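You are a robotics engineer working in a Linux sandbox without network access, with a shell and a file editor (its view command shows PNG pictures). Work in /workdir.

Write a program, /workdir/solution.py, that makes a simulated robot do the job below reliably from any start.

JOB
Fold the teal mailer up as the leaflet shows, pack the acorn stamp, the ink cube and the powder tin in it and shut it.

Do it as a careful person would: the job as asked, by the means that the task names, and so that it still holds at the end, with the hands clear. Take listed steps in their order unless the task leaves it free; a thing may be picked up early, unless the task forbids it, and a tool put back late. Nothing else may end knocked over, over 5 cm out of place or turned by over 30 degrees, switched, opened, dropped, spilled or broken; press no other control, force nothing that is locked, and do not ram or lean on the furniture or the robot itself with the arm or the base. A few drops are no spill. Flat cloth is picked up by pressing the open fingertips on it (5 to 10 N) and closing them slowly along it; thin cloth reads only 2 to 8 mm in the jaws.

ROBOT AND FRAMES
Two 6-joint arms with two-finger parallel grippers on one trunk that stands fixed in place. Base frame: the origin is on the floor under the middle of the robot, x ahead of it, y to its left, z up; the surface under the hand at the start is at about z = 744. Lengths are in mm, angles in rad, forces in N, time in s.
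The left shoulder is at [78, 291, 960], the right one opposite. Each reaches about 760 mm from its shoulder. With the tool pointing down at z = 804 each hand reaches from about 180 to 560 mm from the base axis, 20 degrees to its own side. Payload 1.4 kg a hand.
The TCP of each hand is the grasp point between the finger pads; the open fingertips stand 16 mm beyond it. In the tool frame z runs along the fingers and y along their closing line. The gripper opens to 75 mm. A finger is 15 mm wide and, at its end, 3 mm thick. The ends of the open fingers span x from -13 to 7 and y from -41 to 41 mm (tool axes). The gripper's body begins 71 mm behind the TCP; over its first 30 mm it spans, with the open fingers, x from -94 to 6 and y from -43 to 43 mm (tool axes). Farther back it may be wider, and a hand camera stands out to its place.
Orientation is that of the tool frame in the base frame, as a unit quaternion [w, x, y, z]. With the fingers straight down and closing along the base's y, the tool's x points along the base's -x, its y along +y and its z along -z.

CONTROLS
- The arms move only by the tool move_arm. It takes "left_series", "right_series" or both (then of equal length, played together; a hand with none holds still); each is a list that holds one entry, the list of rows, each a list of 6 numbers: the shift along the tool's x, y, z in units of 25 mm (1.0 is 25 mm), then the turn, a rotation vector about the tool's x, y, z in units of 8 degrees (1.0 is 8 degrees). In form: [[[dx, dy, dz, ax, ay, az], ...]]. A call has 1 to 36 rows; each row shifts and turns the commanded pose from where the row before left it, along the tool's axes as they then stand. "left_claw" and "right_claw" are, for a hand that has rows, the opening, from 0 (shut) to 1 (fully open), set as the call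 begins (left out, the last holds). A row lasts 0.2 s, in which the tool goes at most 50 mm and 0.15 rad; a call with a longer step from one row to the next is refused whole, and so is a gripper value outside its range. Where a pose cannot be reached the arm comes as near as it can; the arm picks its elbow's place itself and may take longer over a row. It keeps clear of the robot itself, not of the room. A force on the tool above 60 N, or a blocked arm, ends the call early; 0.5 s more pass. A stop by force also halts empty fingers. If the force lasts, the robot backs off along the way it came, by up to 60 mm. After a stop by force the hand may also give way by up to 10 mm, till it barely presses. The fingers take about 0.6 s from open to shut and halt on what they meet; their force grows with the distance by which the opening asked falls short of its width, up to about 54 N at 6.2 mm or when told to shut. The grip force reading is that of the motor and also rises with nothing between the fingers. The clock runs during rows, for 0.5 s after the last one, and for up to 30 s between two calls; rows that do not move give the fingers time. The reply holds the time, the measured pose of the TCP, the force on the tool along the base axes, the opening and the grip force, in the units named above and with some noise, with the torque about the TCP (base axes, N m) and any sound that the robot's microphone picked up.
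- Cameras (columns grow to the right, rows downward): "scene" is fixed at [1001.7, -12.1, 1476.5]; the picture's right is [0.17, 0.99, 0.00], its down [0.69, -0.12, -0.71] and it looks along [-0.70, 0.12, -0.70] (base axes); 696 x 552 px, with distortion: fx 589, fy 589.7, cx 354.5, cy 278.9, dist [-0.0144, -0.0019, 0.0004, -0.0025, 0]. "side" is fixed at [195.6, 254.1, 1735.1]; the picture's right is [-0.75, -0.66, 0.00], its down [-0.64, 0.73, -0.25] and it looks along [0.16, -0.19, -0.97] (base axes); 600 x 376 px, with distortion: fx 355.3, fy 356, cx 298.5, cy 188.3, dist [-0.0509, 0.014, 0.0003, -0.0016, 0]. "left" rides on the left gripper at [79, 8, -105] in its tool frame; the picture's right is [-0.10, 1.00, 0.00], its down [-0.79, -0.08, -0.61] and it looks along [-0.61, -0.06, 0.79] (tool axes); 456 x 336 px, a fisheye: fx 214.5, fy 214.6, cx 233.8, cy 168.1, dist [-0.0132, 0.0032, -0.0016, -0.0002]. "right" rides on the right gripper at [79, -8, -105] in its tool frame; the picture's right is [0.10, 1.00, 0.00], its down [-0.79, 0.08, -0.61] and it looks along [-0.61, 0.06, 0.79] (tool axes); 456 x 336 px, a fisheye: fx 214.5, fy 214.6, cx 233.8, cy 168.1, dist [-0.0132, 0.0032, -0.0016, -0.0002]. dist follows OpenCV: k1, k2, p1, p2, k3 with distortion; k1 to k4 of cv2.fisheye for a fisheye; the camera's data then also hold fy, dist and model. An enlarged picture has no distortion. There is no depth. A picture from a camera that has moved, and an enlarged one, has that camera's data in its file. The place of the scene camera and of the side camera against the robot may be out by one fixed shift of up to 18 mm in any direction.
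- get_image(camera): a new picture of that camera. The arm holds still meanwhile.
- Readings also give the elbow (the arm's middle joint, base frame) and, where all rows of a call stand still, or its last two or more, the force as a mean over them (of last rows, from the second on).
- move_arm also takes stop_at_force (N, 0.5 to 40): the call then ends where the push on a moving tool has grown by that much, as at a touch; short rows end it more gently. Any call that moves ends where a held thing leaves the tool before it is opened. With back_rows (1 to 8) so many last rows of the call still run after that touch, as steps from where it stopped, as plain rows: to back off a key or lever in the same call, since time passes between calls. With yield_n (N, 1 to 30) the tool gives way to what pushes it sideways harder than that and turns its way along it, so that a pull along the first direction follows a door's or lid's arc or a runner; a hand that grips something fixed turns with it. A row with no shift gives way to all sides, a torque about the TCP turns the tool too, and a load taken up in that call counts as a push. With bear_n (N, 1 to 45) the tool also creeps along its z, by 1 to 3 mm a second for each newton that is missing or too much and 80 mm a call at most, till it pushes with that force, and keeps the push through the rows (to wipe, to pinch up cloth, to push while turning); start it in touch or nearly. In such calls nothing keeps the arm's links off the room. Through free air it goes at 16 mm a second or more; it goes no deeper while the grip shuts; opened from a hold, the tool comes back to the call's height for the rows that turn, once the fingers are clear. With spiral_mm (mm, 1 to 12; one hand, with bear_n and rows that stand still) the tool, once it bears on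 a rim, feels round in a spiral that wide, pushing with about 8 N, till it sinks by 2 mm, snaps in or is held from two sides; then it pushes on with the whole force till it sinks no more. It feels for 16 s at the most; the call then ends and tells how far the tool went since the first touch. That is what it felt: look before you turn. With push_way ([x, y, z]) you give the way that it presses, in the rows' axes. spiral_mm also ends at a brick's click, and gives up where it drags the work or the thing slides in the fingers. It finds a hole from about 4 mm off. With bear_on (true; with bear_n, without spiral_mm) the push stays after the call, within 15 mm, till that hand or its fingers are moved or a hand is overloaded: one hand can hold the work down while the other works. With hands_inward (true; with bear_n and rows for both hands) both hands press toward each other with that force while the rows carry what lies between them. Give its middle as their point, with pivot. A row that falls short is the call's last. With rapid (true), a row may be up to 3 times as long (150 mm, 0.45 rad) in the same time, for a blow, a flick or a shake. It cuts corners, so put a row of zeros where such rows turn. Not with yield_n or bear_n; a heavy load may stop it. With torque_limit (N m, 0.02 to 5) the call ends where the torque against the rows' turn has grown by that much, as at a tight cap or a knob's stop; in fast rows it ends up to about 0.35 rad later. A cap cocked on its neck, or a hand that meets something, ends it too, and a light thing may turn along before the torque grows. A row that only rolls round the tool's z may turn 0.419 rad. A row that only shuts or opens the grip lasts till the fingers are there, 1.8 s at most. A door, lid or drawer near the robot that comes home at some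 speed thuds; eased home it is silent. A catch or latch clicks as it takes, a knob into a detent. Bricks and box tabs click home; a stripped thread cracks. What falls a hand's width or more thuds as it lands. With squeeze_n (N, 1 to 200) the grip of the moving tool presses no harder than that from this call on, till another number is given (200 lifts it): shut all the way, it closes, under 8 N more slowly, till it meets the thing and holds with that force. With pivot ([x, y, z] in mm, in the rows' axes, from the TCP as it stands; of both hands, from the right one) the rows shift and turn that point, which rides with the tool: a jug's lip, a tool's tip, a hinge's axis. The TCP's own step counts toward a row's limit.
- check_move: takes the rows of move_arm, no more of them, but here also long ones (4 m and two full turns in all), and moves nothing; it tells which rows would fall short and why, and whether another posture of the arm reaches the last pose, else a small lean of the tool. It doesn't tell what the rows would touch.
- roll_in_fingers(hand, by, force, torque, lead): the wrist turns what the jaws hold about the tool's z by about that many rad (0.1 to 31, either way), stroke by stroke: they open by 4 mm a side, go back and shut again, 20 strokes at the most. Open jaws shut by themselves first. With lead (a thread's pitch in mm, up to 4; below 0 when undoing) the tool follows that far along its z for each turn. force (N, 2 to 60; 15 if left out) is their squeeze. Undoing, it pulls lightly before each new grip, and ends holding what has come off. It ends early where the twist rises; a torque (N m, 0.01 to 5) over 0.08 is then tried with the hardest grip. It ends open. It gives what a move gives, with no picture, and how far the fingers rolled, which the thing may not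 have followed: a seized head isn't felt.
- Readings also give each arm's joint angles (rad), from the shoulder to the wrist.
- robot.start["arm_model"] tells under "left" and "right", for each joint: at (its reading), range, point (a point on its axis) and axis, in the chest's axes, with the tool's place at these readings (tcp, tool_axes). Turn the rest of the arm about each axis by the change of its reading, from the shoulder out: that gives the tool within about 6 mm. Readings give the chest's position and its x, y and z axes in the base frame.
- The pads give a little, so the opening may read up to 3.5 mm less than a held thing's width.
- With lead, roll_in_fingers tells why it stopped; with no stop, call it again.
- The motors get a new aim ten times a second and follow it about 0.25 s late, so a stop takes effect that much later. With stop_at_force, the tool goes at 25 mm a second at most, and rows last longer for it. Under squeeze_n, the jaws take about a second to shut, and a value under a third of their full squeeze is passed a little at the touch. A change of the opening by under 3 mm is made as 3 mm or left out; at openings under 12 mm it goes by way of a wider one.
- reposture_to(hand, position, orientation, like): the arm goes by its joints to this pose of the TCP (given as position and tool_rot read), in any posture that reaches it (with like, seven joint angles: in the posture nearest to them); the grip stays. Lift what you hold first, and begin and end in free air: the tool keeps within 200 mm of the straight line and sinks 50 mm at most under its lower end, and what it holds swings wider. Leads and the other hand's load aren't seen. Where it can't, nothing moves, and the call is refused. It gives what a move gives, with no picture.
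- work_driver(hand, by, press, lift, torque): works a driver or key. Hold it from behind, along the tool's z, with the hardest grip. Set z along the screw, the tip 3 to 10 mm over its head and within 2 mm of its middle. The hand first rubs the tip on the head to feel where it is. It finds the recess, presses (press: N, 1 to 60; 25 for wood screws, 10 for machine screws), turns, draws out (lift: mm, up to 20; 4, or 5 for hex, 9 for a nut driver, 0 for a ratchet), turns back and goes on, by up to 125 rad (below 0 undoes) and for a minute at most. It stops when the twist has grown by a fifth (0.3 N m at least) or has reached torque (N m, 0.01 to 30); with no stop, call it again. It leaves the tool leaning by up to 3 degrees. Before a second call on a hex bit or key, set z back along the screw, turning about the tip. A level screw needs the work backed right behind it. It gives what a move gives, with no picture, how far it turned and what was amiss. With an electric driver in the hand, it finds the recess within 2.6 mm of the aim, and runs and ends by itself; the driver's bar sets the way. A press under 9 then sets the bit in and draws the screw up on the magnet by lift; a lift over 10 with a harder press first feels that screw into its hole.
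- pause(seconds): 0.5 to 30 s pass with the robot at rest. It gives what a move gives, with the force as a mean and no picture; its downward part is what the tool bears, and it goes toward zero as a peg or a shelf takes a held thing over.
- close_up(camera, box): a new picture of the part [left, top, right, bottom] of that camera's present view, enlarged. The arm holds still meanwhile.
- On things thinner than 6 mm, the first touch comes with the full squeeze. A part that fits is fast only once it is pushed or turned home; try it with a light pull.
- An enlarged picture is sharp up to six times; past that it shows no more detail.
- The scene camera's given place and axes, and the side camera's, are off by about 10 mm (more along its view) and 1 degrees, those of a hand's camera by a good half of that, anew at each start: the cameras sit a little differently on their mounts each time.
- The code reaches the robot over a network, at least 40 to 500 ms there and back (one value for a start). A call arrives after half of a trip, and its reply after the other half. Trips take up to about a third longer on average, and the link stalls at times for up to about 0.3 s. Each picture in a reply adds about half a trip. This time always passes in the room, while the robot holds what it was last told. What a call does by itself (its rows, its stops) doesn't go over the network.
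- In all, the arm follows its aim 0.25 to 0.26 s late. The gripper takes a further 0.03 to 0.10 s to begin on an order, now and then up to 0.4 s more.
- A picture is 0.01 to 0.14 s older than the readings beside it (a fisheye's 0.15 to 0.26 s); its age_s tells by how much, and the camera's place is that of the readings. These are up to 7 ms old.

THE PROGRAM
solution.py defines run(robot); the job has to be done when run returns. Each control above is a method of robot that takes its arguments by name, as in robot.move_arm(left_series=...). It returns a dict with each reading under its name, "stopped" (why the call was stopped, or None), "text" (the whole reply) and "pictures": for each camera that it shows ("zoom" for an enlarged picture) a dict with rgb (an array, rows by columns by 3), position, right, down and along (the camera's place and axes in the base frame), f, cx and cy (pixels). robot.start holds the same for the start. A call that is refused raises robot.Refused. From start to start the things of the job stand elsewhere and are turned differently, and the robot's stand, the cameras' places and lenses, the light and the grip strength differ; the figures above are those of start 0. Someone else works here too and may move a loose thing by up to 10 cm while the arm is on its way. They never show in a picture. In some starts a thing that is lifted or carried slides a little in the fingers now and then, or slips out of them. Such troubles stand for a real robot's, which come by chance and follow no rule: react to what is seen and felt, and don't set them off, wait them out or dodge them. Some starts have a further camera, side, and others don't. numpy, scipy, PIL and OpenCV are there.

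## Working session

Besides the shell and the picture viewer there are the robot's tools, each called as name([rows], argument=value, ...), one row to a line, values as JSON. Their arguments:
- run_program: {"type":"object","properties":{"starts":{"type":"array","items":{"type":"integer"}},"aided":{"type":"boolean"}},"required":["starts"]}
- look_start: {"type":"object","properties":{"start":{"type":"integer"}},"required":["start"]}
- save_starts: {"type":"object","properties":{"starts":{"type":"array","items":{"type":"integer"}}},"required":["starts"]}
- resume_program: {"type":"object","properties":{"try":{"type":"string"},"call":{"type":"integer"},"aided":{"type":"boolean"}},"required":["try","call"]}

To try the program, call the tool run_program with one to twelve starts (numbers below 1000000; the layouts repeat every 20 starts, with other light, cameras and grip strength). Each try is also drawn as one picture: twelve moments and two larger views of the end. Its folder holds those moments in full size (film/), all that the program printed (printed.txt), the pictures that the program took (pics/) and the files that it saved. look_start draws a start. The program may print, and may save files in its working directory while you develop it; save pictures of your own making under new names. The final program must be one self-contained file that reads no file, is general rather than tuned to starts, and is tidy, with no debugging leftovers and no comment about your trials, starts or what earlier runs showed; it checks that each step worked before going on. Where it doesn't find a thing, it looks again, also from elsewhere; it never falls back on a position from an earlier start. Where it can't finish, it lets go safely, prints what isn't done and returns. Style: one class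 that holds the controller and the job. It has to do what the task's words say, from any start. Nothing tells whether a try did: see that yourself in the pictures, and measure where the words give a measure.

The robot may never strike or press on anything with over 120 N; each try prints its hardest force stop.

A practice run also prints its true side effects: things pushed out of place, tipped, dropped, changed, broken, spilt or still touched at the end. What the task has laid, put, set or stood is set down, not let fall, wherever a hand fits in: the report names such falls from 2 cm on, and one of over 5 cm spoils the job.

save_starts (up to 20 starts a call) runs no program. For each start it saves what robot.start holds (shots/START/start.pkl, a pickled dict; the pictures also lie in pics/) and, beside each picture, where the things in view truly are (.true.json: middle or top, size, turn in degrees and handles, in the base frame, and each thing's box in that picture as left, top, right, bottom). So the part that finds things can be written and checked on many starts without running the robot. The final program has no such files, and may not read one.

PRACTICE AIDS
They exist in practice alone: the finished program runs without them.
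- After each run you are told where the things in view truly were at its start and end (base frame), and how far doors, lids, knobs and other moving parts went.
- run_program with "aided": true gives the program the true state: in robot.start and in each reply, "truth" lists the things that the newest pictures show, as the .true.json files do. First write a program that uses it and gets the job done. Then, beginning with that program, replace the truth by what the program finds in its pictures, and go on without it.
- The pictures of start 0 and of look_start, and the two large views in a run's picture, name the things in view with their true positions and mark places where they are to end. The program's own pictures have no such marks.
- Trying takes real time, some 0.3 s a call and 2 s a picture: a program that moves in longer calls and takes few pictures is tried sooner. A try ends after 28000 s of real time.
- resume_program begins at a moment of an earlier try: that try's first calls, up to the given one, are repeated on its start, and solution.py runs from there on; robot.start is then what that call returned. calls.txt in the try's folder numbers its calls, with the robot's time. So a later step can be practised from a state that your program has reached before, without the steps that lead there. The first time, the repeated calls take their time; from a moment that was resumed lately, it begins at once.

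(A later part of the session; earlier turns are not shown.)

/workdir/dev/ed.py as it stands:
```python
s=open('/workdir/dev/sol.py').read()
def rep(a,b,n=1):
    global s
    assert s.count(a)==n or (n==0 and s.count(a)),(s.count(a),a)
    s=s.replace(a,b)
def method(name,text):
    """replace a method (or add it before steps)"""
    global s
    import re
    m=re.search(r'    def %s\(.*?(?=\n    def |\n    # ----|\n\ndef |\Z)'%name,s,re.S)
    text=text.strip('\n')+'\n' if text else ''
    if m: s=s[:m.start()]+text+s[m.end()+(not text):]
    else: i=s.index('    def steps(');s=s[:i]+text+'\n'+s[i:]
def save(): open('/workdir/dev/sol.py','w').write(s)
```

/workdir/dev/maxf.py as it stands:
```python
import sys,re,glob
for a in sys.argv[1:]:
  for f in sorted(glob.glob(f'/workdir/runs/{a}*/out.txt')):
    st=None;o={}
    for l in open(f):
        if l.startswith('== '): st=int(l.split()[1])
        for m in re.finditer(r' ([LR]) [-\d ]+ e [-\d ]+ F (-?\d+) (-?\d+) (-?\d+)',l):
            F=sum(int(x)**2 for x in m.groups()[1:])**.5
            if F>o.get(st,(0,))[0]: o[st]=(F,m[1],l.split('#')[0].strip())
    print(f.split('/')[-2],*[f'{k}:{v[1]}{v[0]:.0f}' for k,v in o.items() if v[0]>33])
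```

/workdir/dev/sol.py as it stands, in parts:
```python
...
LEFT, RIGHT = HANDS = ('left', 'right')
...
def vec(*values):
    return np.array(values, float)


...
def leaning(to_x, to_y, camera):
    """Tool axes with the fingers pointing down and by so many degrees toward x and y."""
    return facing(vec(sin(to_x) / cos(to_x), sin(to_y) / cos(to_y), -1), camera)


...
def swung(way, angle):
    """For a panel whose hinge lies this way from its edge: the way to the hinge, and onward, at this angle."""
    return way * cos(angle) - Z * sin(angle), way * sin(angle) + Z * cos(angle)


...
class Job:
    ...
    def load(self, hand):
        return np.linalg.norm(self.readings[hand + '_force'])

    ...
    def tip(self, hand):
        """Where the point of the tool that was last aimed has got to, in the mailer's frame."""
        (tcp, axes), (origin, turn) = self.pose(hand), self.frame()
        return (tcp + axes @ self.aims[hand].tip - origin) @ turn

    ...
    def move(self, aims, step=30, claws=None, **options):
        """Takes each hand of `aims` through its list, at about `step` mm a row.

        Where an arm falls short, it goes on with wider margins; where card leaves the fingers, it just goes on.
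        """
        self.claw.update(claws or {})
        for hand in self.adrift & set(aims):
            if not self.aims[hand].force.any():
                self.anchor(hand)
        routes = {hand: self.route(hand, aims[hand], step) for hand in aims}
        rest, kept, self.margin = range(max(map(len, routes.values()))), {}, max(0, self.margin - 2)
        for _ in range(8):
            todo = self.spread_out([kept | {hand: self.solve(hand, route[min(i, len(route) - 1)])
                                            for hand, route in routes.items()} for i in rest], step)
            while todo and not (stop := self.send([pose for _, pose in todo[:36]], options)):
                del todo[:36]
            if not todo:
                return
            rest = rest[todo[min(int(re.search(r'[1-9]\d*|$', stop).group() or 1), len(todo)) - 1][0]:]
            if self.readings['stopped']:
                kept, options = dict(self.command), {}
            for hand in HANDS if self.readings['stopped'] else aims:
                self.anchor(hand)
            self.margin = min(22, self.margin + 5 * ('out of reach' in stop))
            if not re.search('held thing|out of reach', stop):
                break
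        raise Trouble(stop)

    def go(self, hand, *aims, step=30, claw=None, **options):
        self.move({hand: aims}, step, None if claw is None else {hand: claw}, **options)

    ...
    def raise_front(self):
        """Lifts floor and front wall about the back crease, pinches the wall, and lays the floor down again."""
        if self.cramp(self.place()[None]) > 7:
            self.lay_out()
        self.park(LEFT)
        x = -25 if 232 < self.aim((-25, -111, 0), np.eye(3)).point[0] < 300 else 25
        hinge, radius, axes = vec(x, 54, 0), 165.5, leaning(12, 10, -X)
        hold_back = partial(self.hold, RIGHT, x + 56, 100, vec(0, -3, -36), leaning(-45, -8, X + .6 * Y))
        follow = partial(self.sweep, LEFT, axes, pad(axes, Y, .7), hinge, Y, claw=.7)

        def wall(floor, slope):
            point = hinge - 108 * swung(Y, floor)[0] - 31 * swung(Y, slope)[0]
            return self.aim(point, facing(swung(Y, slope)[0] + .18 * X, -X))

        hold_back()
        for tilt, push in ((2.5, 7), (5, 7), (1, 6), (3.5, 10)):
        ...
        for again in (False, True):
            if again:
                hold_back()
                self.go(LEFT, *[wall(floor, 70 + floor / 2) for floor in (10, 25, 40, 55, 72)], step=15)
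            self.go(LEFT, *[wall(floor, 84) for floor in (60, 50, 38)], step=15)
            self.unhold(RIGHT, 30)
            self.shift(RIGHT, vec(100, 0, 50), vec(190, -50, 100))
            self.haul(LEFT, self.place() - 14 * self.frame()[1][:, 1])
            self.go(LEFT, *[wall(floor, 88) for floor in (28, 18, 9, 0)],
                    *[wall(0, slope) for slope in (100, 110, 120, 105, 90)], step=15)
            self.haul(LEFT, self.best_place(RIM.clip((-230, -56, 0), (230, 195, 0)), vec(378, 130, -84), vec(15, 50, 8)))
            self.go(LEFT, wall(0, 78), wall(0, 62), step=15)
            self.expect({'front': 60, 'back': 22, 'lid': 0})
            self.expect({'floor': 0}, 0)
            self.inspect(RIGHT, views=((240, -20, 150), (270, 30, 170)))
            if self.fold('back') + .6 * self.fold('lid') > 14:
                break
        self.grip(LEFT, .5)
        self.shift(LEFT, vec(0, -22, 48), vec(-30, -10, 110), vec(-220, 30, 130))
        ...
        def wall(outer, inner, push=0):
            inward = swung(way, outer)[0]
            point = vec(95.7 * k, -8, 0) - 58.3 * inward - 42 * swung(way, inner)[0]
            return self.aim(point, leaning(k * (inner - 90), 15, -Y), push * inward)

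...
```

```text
truly, at the end (base frame, mm): teal mailer middle [372.0, 119.0, 748.0], turned -83.0 degrees; acorn stamp middle [379.0, 70.0, 760.0], turned -174.0 degrees; teal mailer inside top [376.0, 120.0, 750.0], turned -83.0 degrees; ink cube middle [375.0, 115.0, 759.0], turned -173.0 degrees; powder tin middle [359.0, 157.0, 758.0], turned 170.0 degrees; teal mailer left wall top middle [361.0, 211.0, 806.0], turned to 93.9 degrees (shut 90.0, open 0.0); teal mailer left outer wall middle [361.0, 215.0, 778.0], turned to 89.6 degrees (shut 90.0, open 0.0); teal mailer left front ear middle [331.0, 208.0, 776.0], turned to 89.5 degrees (shut 90.0, open 0.0); teal mailer left lid wing middle [363.0, 204.0, 783.0], turned to 88.2 degrees (shut 90.0, open 0.0); teal mailer left inner wall middle [362.0, 208.0, 778.0], turned to 86.1 degrees (shut 90.0, open 0.0); teal mailer left back ear middle [391.0, 215.0, 776.0], turned to 89.5 degrees (shut 90.0, open 0.0); stamp set parts board middle [495.0, -209.0, 751.0], turned 70.0 degrees; teal mailer lid middle [373.0, 119.0, 804.0], turned to 91.3 degrees (shut 90.0, open 0.0); teal mailer front wall middle [318.0, 113.0, 777.0], turned to 89.3 degrees (shut 90.0, open 0.0); teal mailer tuck flap middle [321.0, 113.0, 777.0], turned to 88.3 degrees (shut 90.0, open 0.0); teal mailer back wall middle [425.0, 126.0, 778.0], turned to 91.0 degrees (shut 90.0, open 0.0)
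truly, parts that move: teal mailer back wall turns from 90 (shut) to 0 (open) degrees: -0 at the start, -0.1 to 160.8 on the way, 91 at the end; teal mailer left back ear turns from 90 (shut) to 0 (open) degrees: 0 at the start, -77.2 to 165.8 on the way, 89.5 at the end; teal mailer lid turns from 90 (shut) to 0 (open) degrees: -0 at the start, -60.9 to 91.4 on the way, 91.3 at the end; teal mailer left outer wall turns from 90 (shut) to 0 (open) degrees: -0 at the start, -0 to 90.5 on the way, 89.6 at the end; teal mailer right back ear turns from 90 (shut) to 0 (open) degrees: 0 at the start, -77.2 to 159.7 on the way, 89.5 at the end; teal mailer front wall turns from 90 (shut) to 0 (open) degrees: 0 at the start, 0 to 161.4 on the way, 89.3 at the end; teal mailer left lid wing turns from 90 (shut) to 0 (open) degrees: 0 at the start, -1.1 to 116.6 on the way, 88.2 at the end; teal mailer right outer wall turns from 90 (shut) to 0 (open) degrees: -0 at the start, -0 to 89.9 on the way, 89.6 at the end
 1553#444 R 419 -143 191 e 1 2 2 F 1 2 1 g10 | 
OK to 18 call 444 clock 747.1

start 128: the program ran to its end; ended at 890 s after 479 calls; force stops 0; side effects: none; picture: runs/082_start128/film.png
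truly, at the start (base frame, mm): teal mailer middle [457.0, 217.0, 748.0], turned -88.0 degrees; acorn stamp middle [484.0, -133.0, 764.0], turned -102.0 degrees; teal mailer inside top [461.0, 217.0, 749.0], turned -88.0 degrees; ink cube middle [417.0, -115.0, 764.0], turned -116.0 degrees; powder tin middle [354.0, -86.0, 764.0], turned -98.0 degrees; stamp set parts board middle [418.0, -111.0, 750.0], turned -108.0 degrees; teal mailer right front ear middle [378.0, 98.0, 748.0], turned to -0.0 degrees (shut 90.0, open 0.0); teal mailer front wall middle [374.0, 214.0, 748.0], turned to 0.0 degrees (shut 90.0, open 0.0); teal mailer right inner wall middle [462.0, 28.0, 748.0], turned to 0.0 degrees (shut 90.0, open 0.0); teal mailer right outer wall middle [460.0, 92.0, 748.0], turned to -0.0 degrees (shut 90.0, open 0.0); teal mailer right wall top middle [461.0, 59.0, 748.0], turned to 0.0 degrees (shut 90.0, open 0.0); teal mailer left front ear middle [372.0, 330.0, 748.0], turned to -0.0 degrees (shut 90.0, open 0.0); teal mailer left outer wall middle [453.0, 342.0, 748.0], turned to -0.0 degrees (shut 90.0, open 0.0); teal mailer right back ear middle [541.0, 103.0, 748.0], turned to 0.0 degrees (shut 90.0, open 0.0); teal mailer back wall middle [540.0, 219.0, 748.0], turned to -0.0 degrees (shut 90.0, open 0.0); teal mailer left wall top middle [452.0, 374.0, 748.0], turned to 0.0 degrees (shut 90.0, open 0.0)
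truly, at the end (base frame, mm): teal mailer middle [374.0, 168.0, 748.0], turned -87.0 degrees; acorn stamp middle [371.0, 217.0, 759.0], turned 2.0 degrees; teal mailer inside top [378.0, 168.0, 749.0], turned -87.0 degrees; ink cube middle [372.0, 174.0, 758.0], turned -87.0 degrees; powder tin middle [377.0, 121.0, 759.0], turned -42.0 degrees; teal mailer left wall top middle [368.0, 260.0, 806.0], turned to 86.5 degrees (shut 90.0, open 0.0); teal mailer left front ear middle [338.0, 258.0, 776.0], turned to 89.5 degrees (shut 90.0, open 0.0); teal mailer left outer wall middle [368.0, 264.0, 777.0], turned to 89.6 degrees (shut 90.0, open 0.0); teal mailer left lid wing middle [369.0, 253.0, 782.0], turned to 88.1 degrees (shut 90.0, open 0.0); teal mailer left inner wall middle [368.0, 257.0, 778.0], turned to 93.5 degrees (shut 90.0, open 0.0); teal mailer left back ear middle [398.0, 262.0, 775.0], turned to 89.5 degrees (shut 90.0, open 0.0); teal mailer lid middle [374.0, 168.0, 803.0], turned to 91.3 degrees (shut 90.0, open 0.0); stamp set parts board middle [418.0, -111.0, 750.0], turned -108.0 degrees; teal mailer front wall middle [319.0, 165.0, 776.0], turned to 89.2 degrees (shut 90.0, open 0.0); teal mailer tuck flap middle [322.0, 165.0, 775.0], turned to 88.2 degrees (shut 90.0, open 0.0); teal mailer back wall middle [427.0, 171.0, 777.0], turned to 91.2 degrees (shut 90.0, open 0.0)
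truly, parts that move: teal mailer right front ear turns from 90 (shut) to 0 (open) degrees: -0 at the start, -73.3 to 170.1 on the way, 89.5 at the end; teal mailer front wall turns from 90 (shut) to 0 (open) degrees: 0 at the start, 0 to 159.9 on the way, 89.2 at the end; teal mailer right inner wall turns from 90 (shut) to 0 (open) degrees: 0 at the start, -2.1 to 99.1 on the way, 96.4 at the end; teal mailer right outer wall turns from 90 (shut) to 0 (open) degrees: -0 at the start, -0 to 90.4 on the way, 89.6 at the end; teal mailer right wall top turns from 90 (shut) to 0 (open) degrees: 0 at the start, 0 to 117.2 on the way, 82.8 at the end; teal mailer left front ear turns from 90 (shut) to 0 (open) degrees: -0 at the start, -73.3 to 166.5 on the way, 89.5 at the end; teal mailer left outer wall turns from 90 (shut) to 0 (open) degrees: -0 at the start, -0 to 90.4 on the way, 89.6 at the end; teal mailer right back ear turns from 90 (shut) to 0 (open) degrees: 0 at the start, -78.9 to 162.2 on the way, 89.5 at the end
 1553#479 R 460 -99 193 e 0 2 1 F 0 1 0 g10 | 
OK to 18 call 479 clock 889.5

start 129: the program ran to its end; ended at 1018 s after 522 calls; force stops 0; side effects: none; picture: runs/082_start129/film.png
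truly, at the start (base frame, mm): teal mailer middle [414.0, 271.0, 741.0], turned -37.0 degrees; acorn stamp middle [613.0, -116.0, 757.0], turned -112.0 degrees; teal mailer inside top [417.0, 274.0, 742.0], turned -37.0 degrees; ink cube middle [541.0, -82.0, 756.0], turned -126.0 degrees; powder tin middle [474.0, -39.0, 756.0], turned -108.0 degrees; teal mailer front wall middle [365.0, 205.0, 741.0], turned to 0.0 degrees (shut 90.0, open 0.0); teal mailer left front ear middle [273.0, 275.0, 741.0], turned to -0.0 degrees (shut 90.0, open 0.0); teal mailer left outer wall middle [314.0, 346.0, 741.0], turned to -0.0 degrees (shut 90.0, open 0.0); teal mailer right front ear middle [459.0, 136.0, 741.0], turned to -0.0 degrees (shut 90.0, open 0.0); teal mailer left wall top middle [288.0, 366.0, 741.0], turned to 0.0 degrees (shut 90.0, open 0.0); teal mailer left inner wall middle [263.0, 385.0, 741.0], turned to 0.0 degrees (shut 90.0, open 0.0); teal mailer right outer wall middle [515.0, 196.0, 741.0], turned to -0.0 degrees (shut 90.0, open 0.0); teal mailer back wall middle [464.0, 338.0, 741.0], turned to -0.0 degrees (shut 90.0, open 0.0); teal mailer left back ear middle [370.0, 406.0, 741.0], turned to 0.0 degrees (shut 90.0, open 0.0); teal mailer right wall top middle [540.0, 177.0, 741.0], turned to 0.0 degrees (shut 90.0, open 0.0); teal mailer right inner wall middle [566.0, 158.0, 741.0], turned to 0.0 degrees (shut 90.0, open 0.0)
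truly, at the end (base frame, mm): teal mailer middle [366.0, 184.0, 741.0], turned -82.0 degrees; acorn stamp middle [360.0, 237.0, 752.0], turned 4.0 degrees; ink cube middle [363.0, 193.0, 751.0], turned -83.0 degrees; powder tin middle [370.0, 144.0, 751.0], turned -40.0 degrees; teal mailer left wall top middle [354.0, 276.0, 799.0], turned to 81.4 degrees (shut 90.0, open 0.0); teal mailer left outer wall middle [353.0, 279.0, 770.0], turned to 89.6 degrees (shut 90.0, open 0.0); teal mailer left front ear middle [323.0, 271.0, 769.0], turned to 89.5 degrees (shut 90.0, open 0.0); teal mailer left lid wing middle [355.0, 268.0, 775.0], turned to 88.9 degrees (shut 90.0, open 0.0); teal mailer left inner wall middle [354.0, 272.0, 771.0], turned to 97.8 degrees (shut 90.0, open 0.0); teal mailer left back ear middle [383.0, 279.0, 768.0], turned to 89.5 degrees (shut 90.0, open 0.0); teal mailer lid middle [366.0, 184.0, 796.0], turned to 91.3 degrees (shut 90.0, open 0.0); teal mailer front wall middle [312.0, 177.0, 770.0], turned to 89.2 degrees (shut 90.0, open 0.0); teal mailer tuck flap middle [315.0, 177.0, 769.0], turned to 88.2 degrees (shut 90.0, open 0.0); teal mailer back wall middle [419.0, 191.0, 770.0], turned to 91.2 degrees (shut 90.0, open 0.0); teal mailer right lid wing middle [377.0, 105.0, 776.0], turned to 103.3 degrees (shut 90.0, open 0.0); teal mailer right wall top middle [378.0, 92.0, 799.0], turned to 82.7 degrees (shut 90.0, open 0.0)
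truly, parts that move: teal mailer front wall turns from 90 (shut) to 0 (open) degrees: 0 at the start, -0.1 to 160.2 on the way, 89.2 at the end; teal mailer left front ear turns from 90 (shut) to 0 (open) degrees: -0 at the start, -74.5 to 171.7 on the way, 89.5 at the end; teal mailer left outer wall turns from 90 (shut) to 0 (open) degrees: -0 at the start, -0 to 90.4 on the way, 89.6 at the end; teal mailer right front ear turns from 90 (shut) to 0 (open) degrees: -0 at the start, -74.5 to 169.7 on the way, 89.5 at the end; teal mailer left wall top turns from 90 (shut) to 0 (open) degrees: 0 at the start, -0.9 to 133.4 on the way, 81.4 at the end; teal mailer left inner wall turns from 90 (shut) to 0 (open) degrees: 0 at the start, 0 to 109.4 on the way, 97.8 at the end; teal mailer right outer wall turns from 90 (shut) to 0 (open) degrees: -0 at the start, -0 to 90.4 on the way, 89.6 at the end; teal mailer back wall turns from 90 (shut) to 0 (open) degrees: -0 at the start, -0 to 153.9 on the way, 91.2 at the end
 1553#522 R 479 -129 191 e -1 0 -2 F -1 -3 -1 g10 | 
OK to 18 call 522 clock 1017.9

start 130: the program ran to its end; ended at 842 s after 516 calls; force stops 1, the hardest at 60 N; side effects: none; picture: runs/082_start130/film.png
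truly, at the start (base frame, mm): teal mailer middle [282.0, 106.0, 736.0], turned -75.0 degrees; acorn stamp middle [470.0, -327.0, 752.0], turned -150.0 degrees; teal mailer inside top [286.0, 107.0, 737.0], turned -75.0 degrees; ink cube middle [437.0, -263.0, 751.0], turned -164.0 degrees; powder tin middle [414.0, -194.0, 750.0], turned -146.0 degrees; teal mailer front wall middle [202.0, 85.0, 736.0], turned to 0.0 degrees (shut 90.0, open 0.0); teal mailer right outer wall middle [314.0, -14.0, 736.0], turned to -0.0 degrees (shut 90.0, open 0.0); teal mailer right front ear middle [233.0, -27.0, 736.0], turned to -0.0 degrees (shut 90.0, open 0.0); teal mailer right wall top middle [322.0, -46.0, 736.0], turned to 0.0 degrees (shut 90.0, open 0.0); teal mailer back wall middle [363.0, 128.0, 736.0], turned to -0.0 degrees (shut 90.0, open 0.0); teal mailer right back ear middle [391.0, 15.0, 736.0], turned to 0.0 degrees (shut 90.0, open 0.0); teal mailer right inner wall middle [330.0, -76.0, 736.0], turned to 0.0 degrees (shut 90.0, open 0.0); teal mailer left front ear middle [174.0, 198.0, 736.0], turned to -0.0 degrees (shut 90.0, open 0.0); teal mailer left outer wall middle [250.0, 227.0, 736.0], turned to -0.0 degrees (shut 90.0, open 0.0); teal mailer left back ear middle [331.0, 239.0, 736.0], turned to 0.0 degrees (shut 90.0, open 0.0); teal mailer lid middle [441.0, 148.0, 736.0], turned to -0.0 degrees (shut 90.0, open 0.0)
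truly, at the end (base frame, mm): teal mailer middle [379.0, 102.0, 736.0], turned -83.0 degrees; acorn stamp middle [372.0, 149.0, 747.0], turned -84.0 degrees; teal mailer inside top [383.0, 102.0, 737.0], turned -83.0 degrees; ink cube middle [379.0, 99.0, 747.0], turned -85.0 degrees; powder tin middle [384.0, 58.0, 746.0], turned -65.0 degrees; stamp set parts board middle [441.0, -261.0, 738.0], turned -156.0 degrees; teal mailer left wall top middle [368.0, 194.0, 794.0], turned to 82.2 degrees (shut 90.0, open 0.0); teal mailer left outer wall middle [368.0, 197.0, 765.0], turned to 89.6 degrees (shut 90.0, open 0.0); teal mailer left front ear middle [338.0, 190.0, 764.0], turned to 89.5 degrees (shut 90.0, open 0.0); teal mailer left inner wall middle [369.0, 190.0, 766.0], turned to 97.0 degrees (shut 90.0, open 0.0); teal mailer left lid wing middle [370.0, 186.0, 770.0], turned to 88.9 degrees (shut 90.0, open 0.0); teal mailer left back ear middle [398.0, 197.0, 763.0], turned to 89.5 degrees (shut 90.0, open 0.0); teal mailer lid middle [380.0, 102.0, 791.0], turned to 91.5 degrees (shut 90.0, open 0.0); teal mailer front wall middle [325.0, 95.0, 765.0], turned to 89.4 degrees (shut 90.0, open 0.0); teal mailer tuck flap middle [328.0, 96.0, 764.0], turned to 88.0 degrees (shut 90.0, open 0.0); teal mailer right wall top middle [390.0, 9.0, 794.0], turned to 82.8 degrees (shut 90.0, open 0.0)
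truly, parts that move: teal mailer front wall turns from 90 (shut) to 0 (open) degrees: 0 at the start, 0 to 161.5 on the way, 89.4 at the end; teal mailer right outer wall turns from 90 (shut) to 0 (open) degrees: -0 at the start, -0 to 90.4 on the way, 89.6 at the end; teal mailer right front ear turns from 90 (shut) to 0 (open) degrees: -0 at the start, -78.7 to 170.8 on the way, 89.5 at the end; teal mailer right wall top turns from 90 (shut) to 0 (open) degrees: 0 at the start, 0 to 127.1 on the way, 82.8 at the end; teal mailer back wall turns from 90 (shut) to 0 (open) degrees: -0 at the start, -0.1 to 160.3 on the way, 91 at the end; teal mailer right back ear turns from 90 (shut) to 0 (open) degrees: 0 at the start, -75.7 to 165.3 on the way, 89.5 at the end; teal mailer right inner wall turns from 90 (shut) to 0 (open) degrees: 0 at the start, 0 to 109 on the way, 96.4 at the end; teal mailer left front ear turns from 90 (shut) to 0 (open) degrees: -0 at the start, -78.7 to 167.5 on the way, 89.5 at the end
 1553#513 R 394 -136 198 e 0 1 -1 F 1 2 0 g10 | 
OK to 18 call 513 clock 842.2 ['13:stopped in row 2 (left hand): ']

start 135: the program ran to its end; ended at 910 s after 500 calls; force stops 1, the hardest at 60 N; side effects: none; picture: runs/082_start135/film.png
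truly, at the start (base frame, mm): teal mailer middle [312.0, 124.0, 735.0], turned -78.0 degrees; acorn stamp middle [291.0, -231.0, 752.0], turned 81.0 degrees; teal mailer inside top [316.0, 125.0, 737.0], turned -78.0 degrees; ink cube middle [362.0, -245.0, 751.0], turned 67.0 degrees; powder tin middle [430.0, -270.0, 751.0], turned 85.0 degrees; teal mailer right outer wall middle [338.0, 2.0, 735.0], turned to -0.0 degrees (shut 90.0, open 0.0); teal mailer front wall middle [231.0, 107.0, 735.0], turned to 0.0 degrees (shut 90.0, open 0.0); teal mailer right front ear middle [257.0, -6.0, 735.0], turned to -0.0 degrees (shut 90.0, open 0.0); teal mailer back wall middle [393.0, 142.0, 735.0], turned to -0.0 degrees (shut 90.0, open 0.0); teal mailer right wall top middle [345.0, -29.0, 735.0], turned to 0.0 degrees (shut 90.0, open 0.0); teal mailer right back ear middle [416.0, 28.0, 735.0], turned to 0.0 degrees (shut 90.0, open 0.0); teal mailer right inner wall middle [352.0, -60.0, 735.0], turned to 0.0 degrees (shut 90.0, open 0.0); teal mailer lid middle [473.0, 159.0, 735.0], turned to -0.0 degrees (shut 90.0, open 0.0); teal mailer right lid wing middle [496.0, 56.0, 735.0], turned to 0.0 degrees (shut 90.0, open 0.0); teal mailer left outer wall middle [286.0, 247.0, 735.0], turned to -0.0 degrees (shut 90.0, open 0.0); teal mailer left front ear middle [208.0, 221.0, 735.0], turned to -0.0 degrees (shut 90.0, open 0.0)
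truly, at the end (base frame, mm): teal mailer middle [350.0, 114.0, 735.0], turned -95.0 degrees; acorn stamp middle [347.0, 76.0, 747.0], turned 83.0 degrees; teal mailer inside top [354.0, 114.0, 737.0], turned -95.0 degrees; ink cube middle [348.0, 122.0, 746.0], turned 174.0 degrees; powder tin middle [352.0, 167.0, 746.0], turned 166.0 degrees; stamp set parts board middle [367.0, -244.0, 738.0], turned 76.0 degrees; teal mailer left wall top middle [359.0, 206.0, 793.0], turned to 93.3 degrees (shut 90.0, open 0.0); teal mailer left front ear middle [328.0, 209.0, 763.0], turned to 89.5 degrees (shut 90.0, open 0.0); teal mailer left outer wall middle [359.0, 210.0, 765.0], turned to 89.5 degrees (shut 90.0, open 0.0); teal mailer left lid wing middle [359.0, 198.0, 770.0], turned to 88.9 degrees (shut 90.0, open 0.0); teal mailer left inner wall middle [358.0, 202.0, 765.0], turned to 86.0 degrees (shut 90.0, open 0.0); teal mailer left back ear middle [388.0, 203.0, 763.0], turned to 89.5 degrees (shut 90.0, open 0.0); teal mailer lid middle [351.0, 114.0, 791.0], turned to 91.5 degrees (shut 90.0, open 0.0); teal mailer front wall middle [296.0, 119.0, 764.0], turned to 89.4 degrees (shut 90.0, open 0.0); teal mailer tuck flap middle [299.0, 119.0, 763.0], turned to 88.1 degrees (shut 90.0, open 0.0); teal mailer right wall top middle [341.0, 22.0, 793.0], turned to 94.5 degrees (shut 90.0, open 0.0)
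truly, parts that move: teal mailer right outer wall turns from 90 (shut) to 0 (open) degrees: -0 at the start, -0 to 90.4 on the way, 89.6 at the end; teal mailer front wall turns from 90 (shut) to 0 (open) degrees: 0 at the start, 0 to 160.8 on the way, 89.4 at the end; teal mailer right front ear turns from 90 (shut) to 0 (open) degrees: -0 at the start, -76.6 to 167.3 on the way, 89.5 at the end; teal mailer back wall turns from 90 (shut) to 0 (open) degrees: -0 at the start, -0 to 161.1 on the way, 91 at the end; teal mailer right wall top turns from 90 (shut) to 0 (open) degrees: 0 at the start, 0 to 143.4 on the way, 94.5 at the end; teal mailer right back ear turns from 90 (shut) to 0 (open) degrees: 0 at the start, -78.3 to 168.9 on the way, 89.5 at the end; teal mailer right inner wall turns from 90 (shut) to 0 (open) degrees: 0 at the start, -0.3 to 108.2 on the way, 85.7 at the end; teal mailer lid turns from 90 (shut) to 0 (open) degrees: -0 at the start, -61.2 to 91.5 on the way, 91.5 at the end
 1553#500 R 420 -21 200 e 0 0 -1 F 0 -2 -1 g10 | 
OK to 18 call 500 clock 909.8 ['11:stopped in row 3 (left hand): ']
```

```bash
cd /workdir && cp dev/sol.py dev/sol_82.py; sed -n '/^== 1 /,$p' runs/082_start140/out.txt | grep -E 'place'; sed -n '/^== 2 /,$p' runs/082_start140/out.txt | head -75 | cut -c1-150; for s in 130 135; do echo "### $s"; grep -B6 -A1 'STOP.*force' runs/082_start$s/out.txt | cut -c1-150; done
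```

```text
   place 346 236 -63 -> 358 240 -68 room [10.4]
   place 343 240 -66 -> 390 210 -72 room [59.9]
== 2 raise the front wall, from call 57
 917#58 L -161 17 185 e 1 1 1 F 2 -3 -1 g0 | 
 927#59 R 32 99 91 e 1 -1 1 F 3 -8 1 g0 GIVE 1 21 | 
 927 look17 R 0.95  d 3 -2 -1 0 tip -5 -3 -1
 927#61 R 31 98 19 e 0 -2 1 F 4 -10 2 g0 GIVE 1 21 | 
 927#62 R 35 86 -14 e 4 -14 -20 F 2 2 27 g0 GIVE 5 21 | 
 885#63 L -18 -109 59 e 1 2 0 F 1 1 0 g74 | 
 886#64 L -20 -120 25 e -1 2 1 F -1 0 1 g74 | 
 887 look18 L 0.87  d 1 1 0 0 tip 1 -2 0
 888#66 L -19 -121 8 e 0 2 1 F 0 -1 2 g74 | 
 889#67 L -17 -108 0 e 2 4 1 F 3 -4 -1 g75 GIVE 2 6 | 
 891#68 L -17 7 148 e 2 20 -2 F -1 -3 -1 g74 | bw=13 Z=758 tilt=13
 893#69 L -17 -2 169 e -1 -2 0 F -1 -1 -1 g74 | 
 930#70 L -26 -53 148 e -1 -2 0 F -1 1 0 g52 | 
 933 look19 L 0.94  d -2 1 0 0 tip 1 1 0
 937#72 L -26 -120 50 e -1 -1 1 F -2 1 2 g52 | 
 938#73 L -27 -119 13 e -2 0 1 F 0 0 1 g52 | bw=10 Z=755 tilt=10
 939#74 L -28 -16 128 e -3 -17 -3 F 0 -7 -4 g53 | fw=38 row=2 bw=49 X=369 Y=250 Z=787 tilt=49
 867#75 L -29 -20 125 e -4 -27 -6 F -1 -6 6 g2 | bw=46 X=367 tilt=47
 950#76 L -28 -41 97 e -3 -7 0 F 1 -1 3 g2 | fw=57 bw=28 X=358 Y=246 Z=772 tilt=29
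 951#77 R 31 100 8 e -1 0 1 F 3 -9 2 g0 GIVE 1 20 | 
 951#78 R 32 100 36 e 0 0 -1 F 0 -1 -2 g0 GIVE 1 20 | X=360
 952#79 R 221 48 137 e -1 -2 0 F 0 -1 -2 g0 GIVE 1 18 | 
 770#80 L -25 -45 98 e 0 3 1 F 1 5 0 g2 | fw=53
 783#81 L -26 -50 98 e 1 4 1 F 2 2 1 g2 | X=354 Y=244
 784#82 L -27 -49 97 e -2 -1 0 F -1 -3 1 g2 | 
 954#83 L -27 -52 39 e -2 2 8 F -2 -1 43 g2 | fw=88 bw=20 X=346 Y=239 Z=746 tilt=0
   place 343 240 -66 -> 390 210 -72 room [59.9]
 770#84 L -24 -44 41 e -40 -24 10 F -8 -1 34 g2 | fw=94
 784#85 L -24 -44 41 e -40 -23 10 F -3 0 34 g2 | 
  STOP 86 stopped in row 4 (left hand): the force on the tool passed its limit at 84 N (the readings are from after the stop); the commanded pose is n
 957#88 L -63 -90 44 e -38 -21 16 F 0 -1 3 g2 | fw=82
TROUBLE 88 stopped in row 4 (left hand): the force on the tool passed its limit at 84 N (the readings are from after the stop); the commanded pose is 
 1549#90 L -64 -91 44 e -1 -1 0 F -2 -2 1 g12 | fw=61 row=0 X=354 Y=244 Z=749 tilt=3
 1551#91 L -64 -100 150 e 0 -1 0 F -1 1 -2 g12 | fw=53 X=349 Z=764 yaw=-64 tilt=20
 1553#92 L -209 -28 186 e -1 -1 0 F 0 -1 -1 g12 | 
 1549#93 R 170 51 137 e 0 0 0 F 1 -2 0 g10 | 
 1551#94 R 220 54 185 e 0 1 -1 F -1 -1 -2 g10 GIVE 0 5 | 
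 1553#95 R 457 -243 185 e -1 0 0 F 0 1 1 g10 | 
 1561#96 L -131 -20 151 e -1 0 1 F -1 3 0 g12 | 
 1561 look21 L 0.16/0.98  d -41 34 0 8 tip 47 40 0
 1562#98 L -162 23 187 e 0 -1 1 F 0 1 0 g12 | 
 917#99 L -162 23 187 e 0 -1 1 F -1 0 0 g12 | 
 927#100 R 32 100 90 e 1 0 0 F 3 -8 0 g0 GIVE 1 21 | 
 927 look22 R 0.97  d 2 0 0 0 tip -2 -2 -1
 927#102 R 32 101 21 e 1 1 2 F -2 7 -3 g0 GIVE 1 21 | 
 927#103 R 38 89 -14 e 7 -11 -21 F 0 3 28 g0 GIVE 5 20 | 
 885#104 L -19 -110 60 e 0 1 1 F 3 1 0 g75 | 
 886#105 L -20 -122 25 e -1 1 1 F -1 0 1 g74 | bw=15 Y=242 Z=760 tilt=15
 887 look23 L 0.45/0.64  d 1 3 0 0 tip 2 -2 0 f=21(15)
 888#107 L -19 -123 7 e 0 -1 0 F 0 -2 3 g74 | bw=5 X=346 Z=751 tilt=5
 889#108 L -13 -88 0 e 6 23 1 F -3 -10 11 g74 | bw=8 Z=753 tilt=8
 891#109 L -17 8 148 e 2 22 -2 F -1 -2 -2 g75 | fw=56 bw=12 Z=758 tilt=12
 893#110 L -17 2 169 e 0 0 0 F -1 -4 0 g75 | 
 930#111 L -26 -52 148 e -1 -1 0 F 0 2 0 g53 | 
 933 look24 L 0.75  d 0 -1 0 0 tip -1 1 0 f=42(12) f=2(56)
 937#113 L -25 -73 127 e 0 0 0 F 1 2 0 g53 | 
 938#114 L -26 -83 88 e -1 0 1 F 0 0 2 g53 | 
 939#115 L -24 10 133 e 1 9 1 F -2 -3 -1 g53 | 
 867#116 L -25 4 130 e 0 -2 0 F 1 1 1 g0 | 
 942#117 L -25 -86 115 e 0 0 -1 F 0 1 0 g53 | 
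 885#118 L -20 -110 59 e -1 1 0 F 1 0 2 g75 | 
 886#119 L -20 -123 24 e -1 0 0 F -2 -1 0 g75 | 
 887 look25 L 0.73  d -1 0 0 0 tip 0 1 0 f=37(12) f=-0(56)
 888#121 L -19 -123 8 e 0 -1 1 F -2 -1 2 g75 | bw=7 Z=753 tilt=7
 889#122 L -12 -85 -1 e 7 26 0 F 1 1 -1 g75 | 
 891#123 L -17 7 149 e 2 21 -1 F -1 -2 -1 g75 | bw=12 Z=758 tilt=13
 893#124 L -18 1 169 e -1 0 -1 F -1 0 -2 g75 | 
 930#125 L -25 -51 148 e 0 0 1 F 0 1 -2 g53 | 
 933 look26 L 0.73  d 1 0 0 0 tip 0 -1 0 f=42(13) f=2(56)
 937#127 L -26 -75 125 e -1 0 0 F 0 0 1 g53 | 
 938#128 L -26 -84 88 e -1 1 2 F 0 0 1 g53 | 
 939#129 L -24 9 133 e 1 9 1 F 0 -2 0 g53 | 
 867#130 L -25 6 130 e 0 0 -1 F 1 2 0 g0 | 
 942#131 L -24 -86 115 e 1 0 -1 F 2 2 0 g53 | 
### 130
 1150#315 R 102 -5 40 e 4 0 0 F 2 -2 0 g53 | row=81 rwt=82 rbe=89
 1150#316 R 99 -4 38 e 1 1 3 F 1 -3 1 g49 | row=86 rwt=96 riw=7
 1150#317 R 97 -4 33 e -1 1 3 F 3 -4 2 g42 | row=88 rwt=99 riw=21
 1150#318 R 98 -3 32 e 0 2 4 F 2 -2 4 g30 | riw=43
 1150#319 R 98 -3 25 e 0 2 3 F 2 -1 3 g24 | riw=58
 1150#320 R 97 -3 17 e -1 2 3 F -1 1 2 g28 | 
  STOP 321 stopped in row 2 (left hand): the force on the tool passed its limit at 60 N (the readings are from after the stop); the commanded pose is 
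 1174#323 R 89 -3 18 e -4 2 3 F 1 -3 0 g8 | row=90 rfe=90 rwt=72 riw=109 Y=103
### 135
 888#273 R 231 -5 7 e 2 1 0 F 0 0 1 g22 | 
 889#274 R 213 -4 0 e -5 2 1 F 5 3 1 g23 | 
 891#275 R 187 -4 51 e -3 2 -1 F 5 -2 5 g22 | rwt=42 riw=15
 893#276 R 197 -3 63 e 1 0 0 F 0 1 -2 g22 | rwt=16 riw=0
 1108#277 R 226 -5 14 e 1 1 1 F 1 -1 2 g45 | 
 1109#278 R 196 -5 31 e 19 1 -5 F 9 0 2 g46 | rwt=30 riw=7 Y=166
  STOP 279 stopped in row 3 (left hand): the force on the tool passed its limit at 60 N (the readings are from after the stop); the commanded pose is 
 867#281 R 174 -4 41 e 2 4 0 F 0 0 0 g2 | rwt=42 riw=24 X=378 Y=162
```

```bash
cd /workdir && cat > /tmp/e.py <<'E'
import sys;sys.path.insert(0,'/workdir/dev')
from ed import *
rep('''        hinge, radius, axes = vec(x, 54, 0), 165.5, leaning(12, 10, -X)
''','''        hinge, radius, height, axes = vec(x, 54, 0), 165.5, 31, leaning(12, 10, -X)
''')
rep("- 31 * swung(Y, slope)[0]","- height * swung(Y, slope)[0]")
rep('''            self.go(LEFT, *[wall(floor, 88) for floor in (28, 18, 9, 0)],
                    *[wall(0, slope) for slope in (100, 110, 120, 105, 90)], step=15)
''','''            self.go(LEFT, wall(28, 88), wall(18, 88), step=15)
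            for height in (52, 45, 40, 35, 31):
                self.go(LEFT, wall(0, 88), step=10)
                if self.load(LEFT) > 13:
                    height = self.tip(LEFT)[2] + self.load(LEFT) / 10
                    break
            self.go(LEFT, *[wall(0, slope) for slope in (100, 110, 120, 105, 90)], step=15)
''')
rep('''        Where an arm falls short, it goes on with wider margins; where card leaves the fingers, it just goes on.
''','''        Where an arm falls short, it goes on with wider margins. Where card leaves the fingers, or a jolt goes
        through the hand that holds the mailer down, it just goes on.
''')
rep('''        for _ in range(8):
            todo =''','''        for number in range(8):
            todo =''')
rep('''            if not re.search('held thing|out of reach', stop):
''','''            jolt = number == 0 and any(f'({hand} hand): the force' in stop for hand in HANDS if hand not in aims)
            if not (jolt or re.search('held thing|out of reach', stop)):
''')
save()
E
python /tmp/e.py; grep -h -E '^ 954#' runs/082*/out.txt | cut -c1-120; grep -h -E '^ 939#' runs/082*/out.txt | head -12| cut -c1-120; python dev/maxf.py 082; for d in runs/082*; do echo $d $(grep -c STOP $d/out.txt) $(grep -c BAD $d/out.txt) $(grep -E '^ 1473#' $d/out.txt | cut -d'|' -f2) / $(grep -E '^ 1495#' $d/out.txt | cut -d'|' -f2); done
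```

```text
 954#87 L 27 -54 33 e 2 0 2 F 1 1 4 g2 | bw=28 fw=90 X=313 Z=749 tilt=0
 954#109 L 27 -52 30 e 2 2 -1 F 2 2 0 g2 | bw=31 fw=89 X=298 Y=184 Z=749 tilt=0
 954#133 L 23 -51 32 e -2 3 1 F 2 2 0 g2 | bw=27 fw=87 X=319 Y=183 Z=736 tilt=2
 954#104 L 26 -55 31 e 1 -1 0 F 1 3 0 g2 | fw=89 bw=28 X=397 Y=223 Z=749 tilt=1
 954#146 L -24 -51 27 e 1 3 -4 F -1 2 1 g2 | fw=90 bw=30 X=389 Y=247 Z=742 tilt=1
 954#102 L 25 -53 31 e 0 1 0 F 2 1 0 g2 | fw=88 bw=27 X=286 Y=108 Z=736 tilt=1
 954#85 L -25 -54 32 e 0 0 1 F -2 2 7 g2 | fw=90 bw=28 X=373 Y=123 Z=737 tilt=0
 954#99 L 29 -53 32 e 4 1 1 F 1 2 5 g2 | fw=89 bw=29 X=314 Y=196 Z=735 tilt=0
 954#99 L -22 -53 32 e 3 1 1 F 2 2 1 g2 | fw=88 bw=29 X=397 Z=747 tilt=1
 954#83 L -27 -52 39 e -2 2 8 F -2 -1 43 g2 | fw=88 bw=20 X=346 Y=239 Z=746 tilt=0
 939#78 L 25 -9 133 e 0 -9 2 F 0 -6 5 g53 | bw=64 fw=4 X=361 Y=129 Z=797 tilt=64
 939#100 L 27 7 132 e 2 7 1 F -1 -2 -2 g53 | bw=70 fw=3 X=345 Y=195 Z=800 tilt=71
 939#125 L 24 1 132 e -1 1 1 F -2 -5 -1 g53 | bw=63 fw=7 rbe=-2 l=3 X=363 Y=198 Z=787 tilt=66
 939#95 L 27 2 130 e 2 2 -1 F 0 -5 0 g53 | fw=5 rbe=-2 bw=64 l=3 X=442 Y=227 Z=801 tilt=67
 939#137 L -24 6 126 e 1 6 -5 F 2 -5 -3 g53 | fw=6 row=2 bw=69 X=435 Y=243 Z=791 tilt=69
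 939#94 L 26 1 132 e 1 1 0 F 0 -3 0 g53 GIVE 0 5 | fw=6 bw=64 rbe=-2 l=3 X=330 Y=122 Z=788 tilt=66
 939#76 L -23 5 132 e 2 4 1 F -2 -5 -3 g53 | fw=3 row=2 bw=69 X=418 Y=129 Z=788 tilt=70
 939#90 L 28 4 132 e 3 4 1 F -1 -3 -2 g53 | fw=3 bw=68 X=359 Y=214 Z=786 tilt=68
 939#90 L -23 6 132 e 2 6 0 F -1 -5 -1 g53 | fw=3 bw=70 X=444 Z=797 tilt=70
 939#74 L -28 -16 128 e -3 -17 -3 F 0 -7 -4 g53 | fw=38 row=2 bw=49 X=369 Y=250 Z=787 tilt=49
 939#115 L -24 10 133 e 1 9 1 F -2 -3 -1 g53 | 
 939#129 L -24 9 133 e 1 9 1 F 0 -2 0 g53 | 
082_start121 2:R35 4:R40 5:L36 6:R36
082_start124 2:R34 6:R33
082_start127 2:R33 6:R36 10:L33 13:R36
082_start128 2:R35 5:L33 6:R36 11:L36
082_start129 5:L40 6:R37 11:L43
082_start130 2:R36 4:R40 6:R34
082_start134 2:R38 4:R34 5:L34 6:R37
082_start135 2:R37 6:R36
082_start136 2:R37 4:R34 6:R33
082_start140 2:L43
runs/082_start121 0 1 l=48 tf=47 Py=-8 / Y=126 Iy=1
runs/082_start124 0 0 l=48 tf=45 / tf=114 Y=180 yaw=-82
runs/082_start127 1 0 l=48 tf=51 Px=-54 / Y=147 yaw=-84
runs/082_start128 2 0 l=48 tf=43 / yaw=-86 Iy=-2
runs/082_start129 2 1 l=48 tf=50 /
runs/082_start130 11 0 l=47 tf=51 / tf=113 Y=105 yaw=-81
runs/082_start134 1 0 l=48 tf=48 / X=389 yaw=-88
runs/082_start135 1 0 l=44 tf=58 X=345 Y=125 / X=344 Y=121 yaw=-95
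runs/082_start136 0 0 l=47 tf=50 / yaw=-86
runs/082_start140 1 0 /
```

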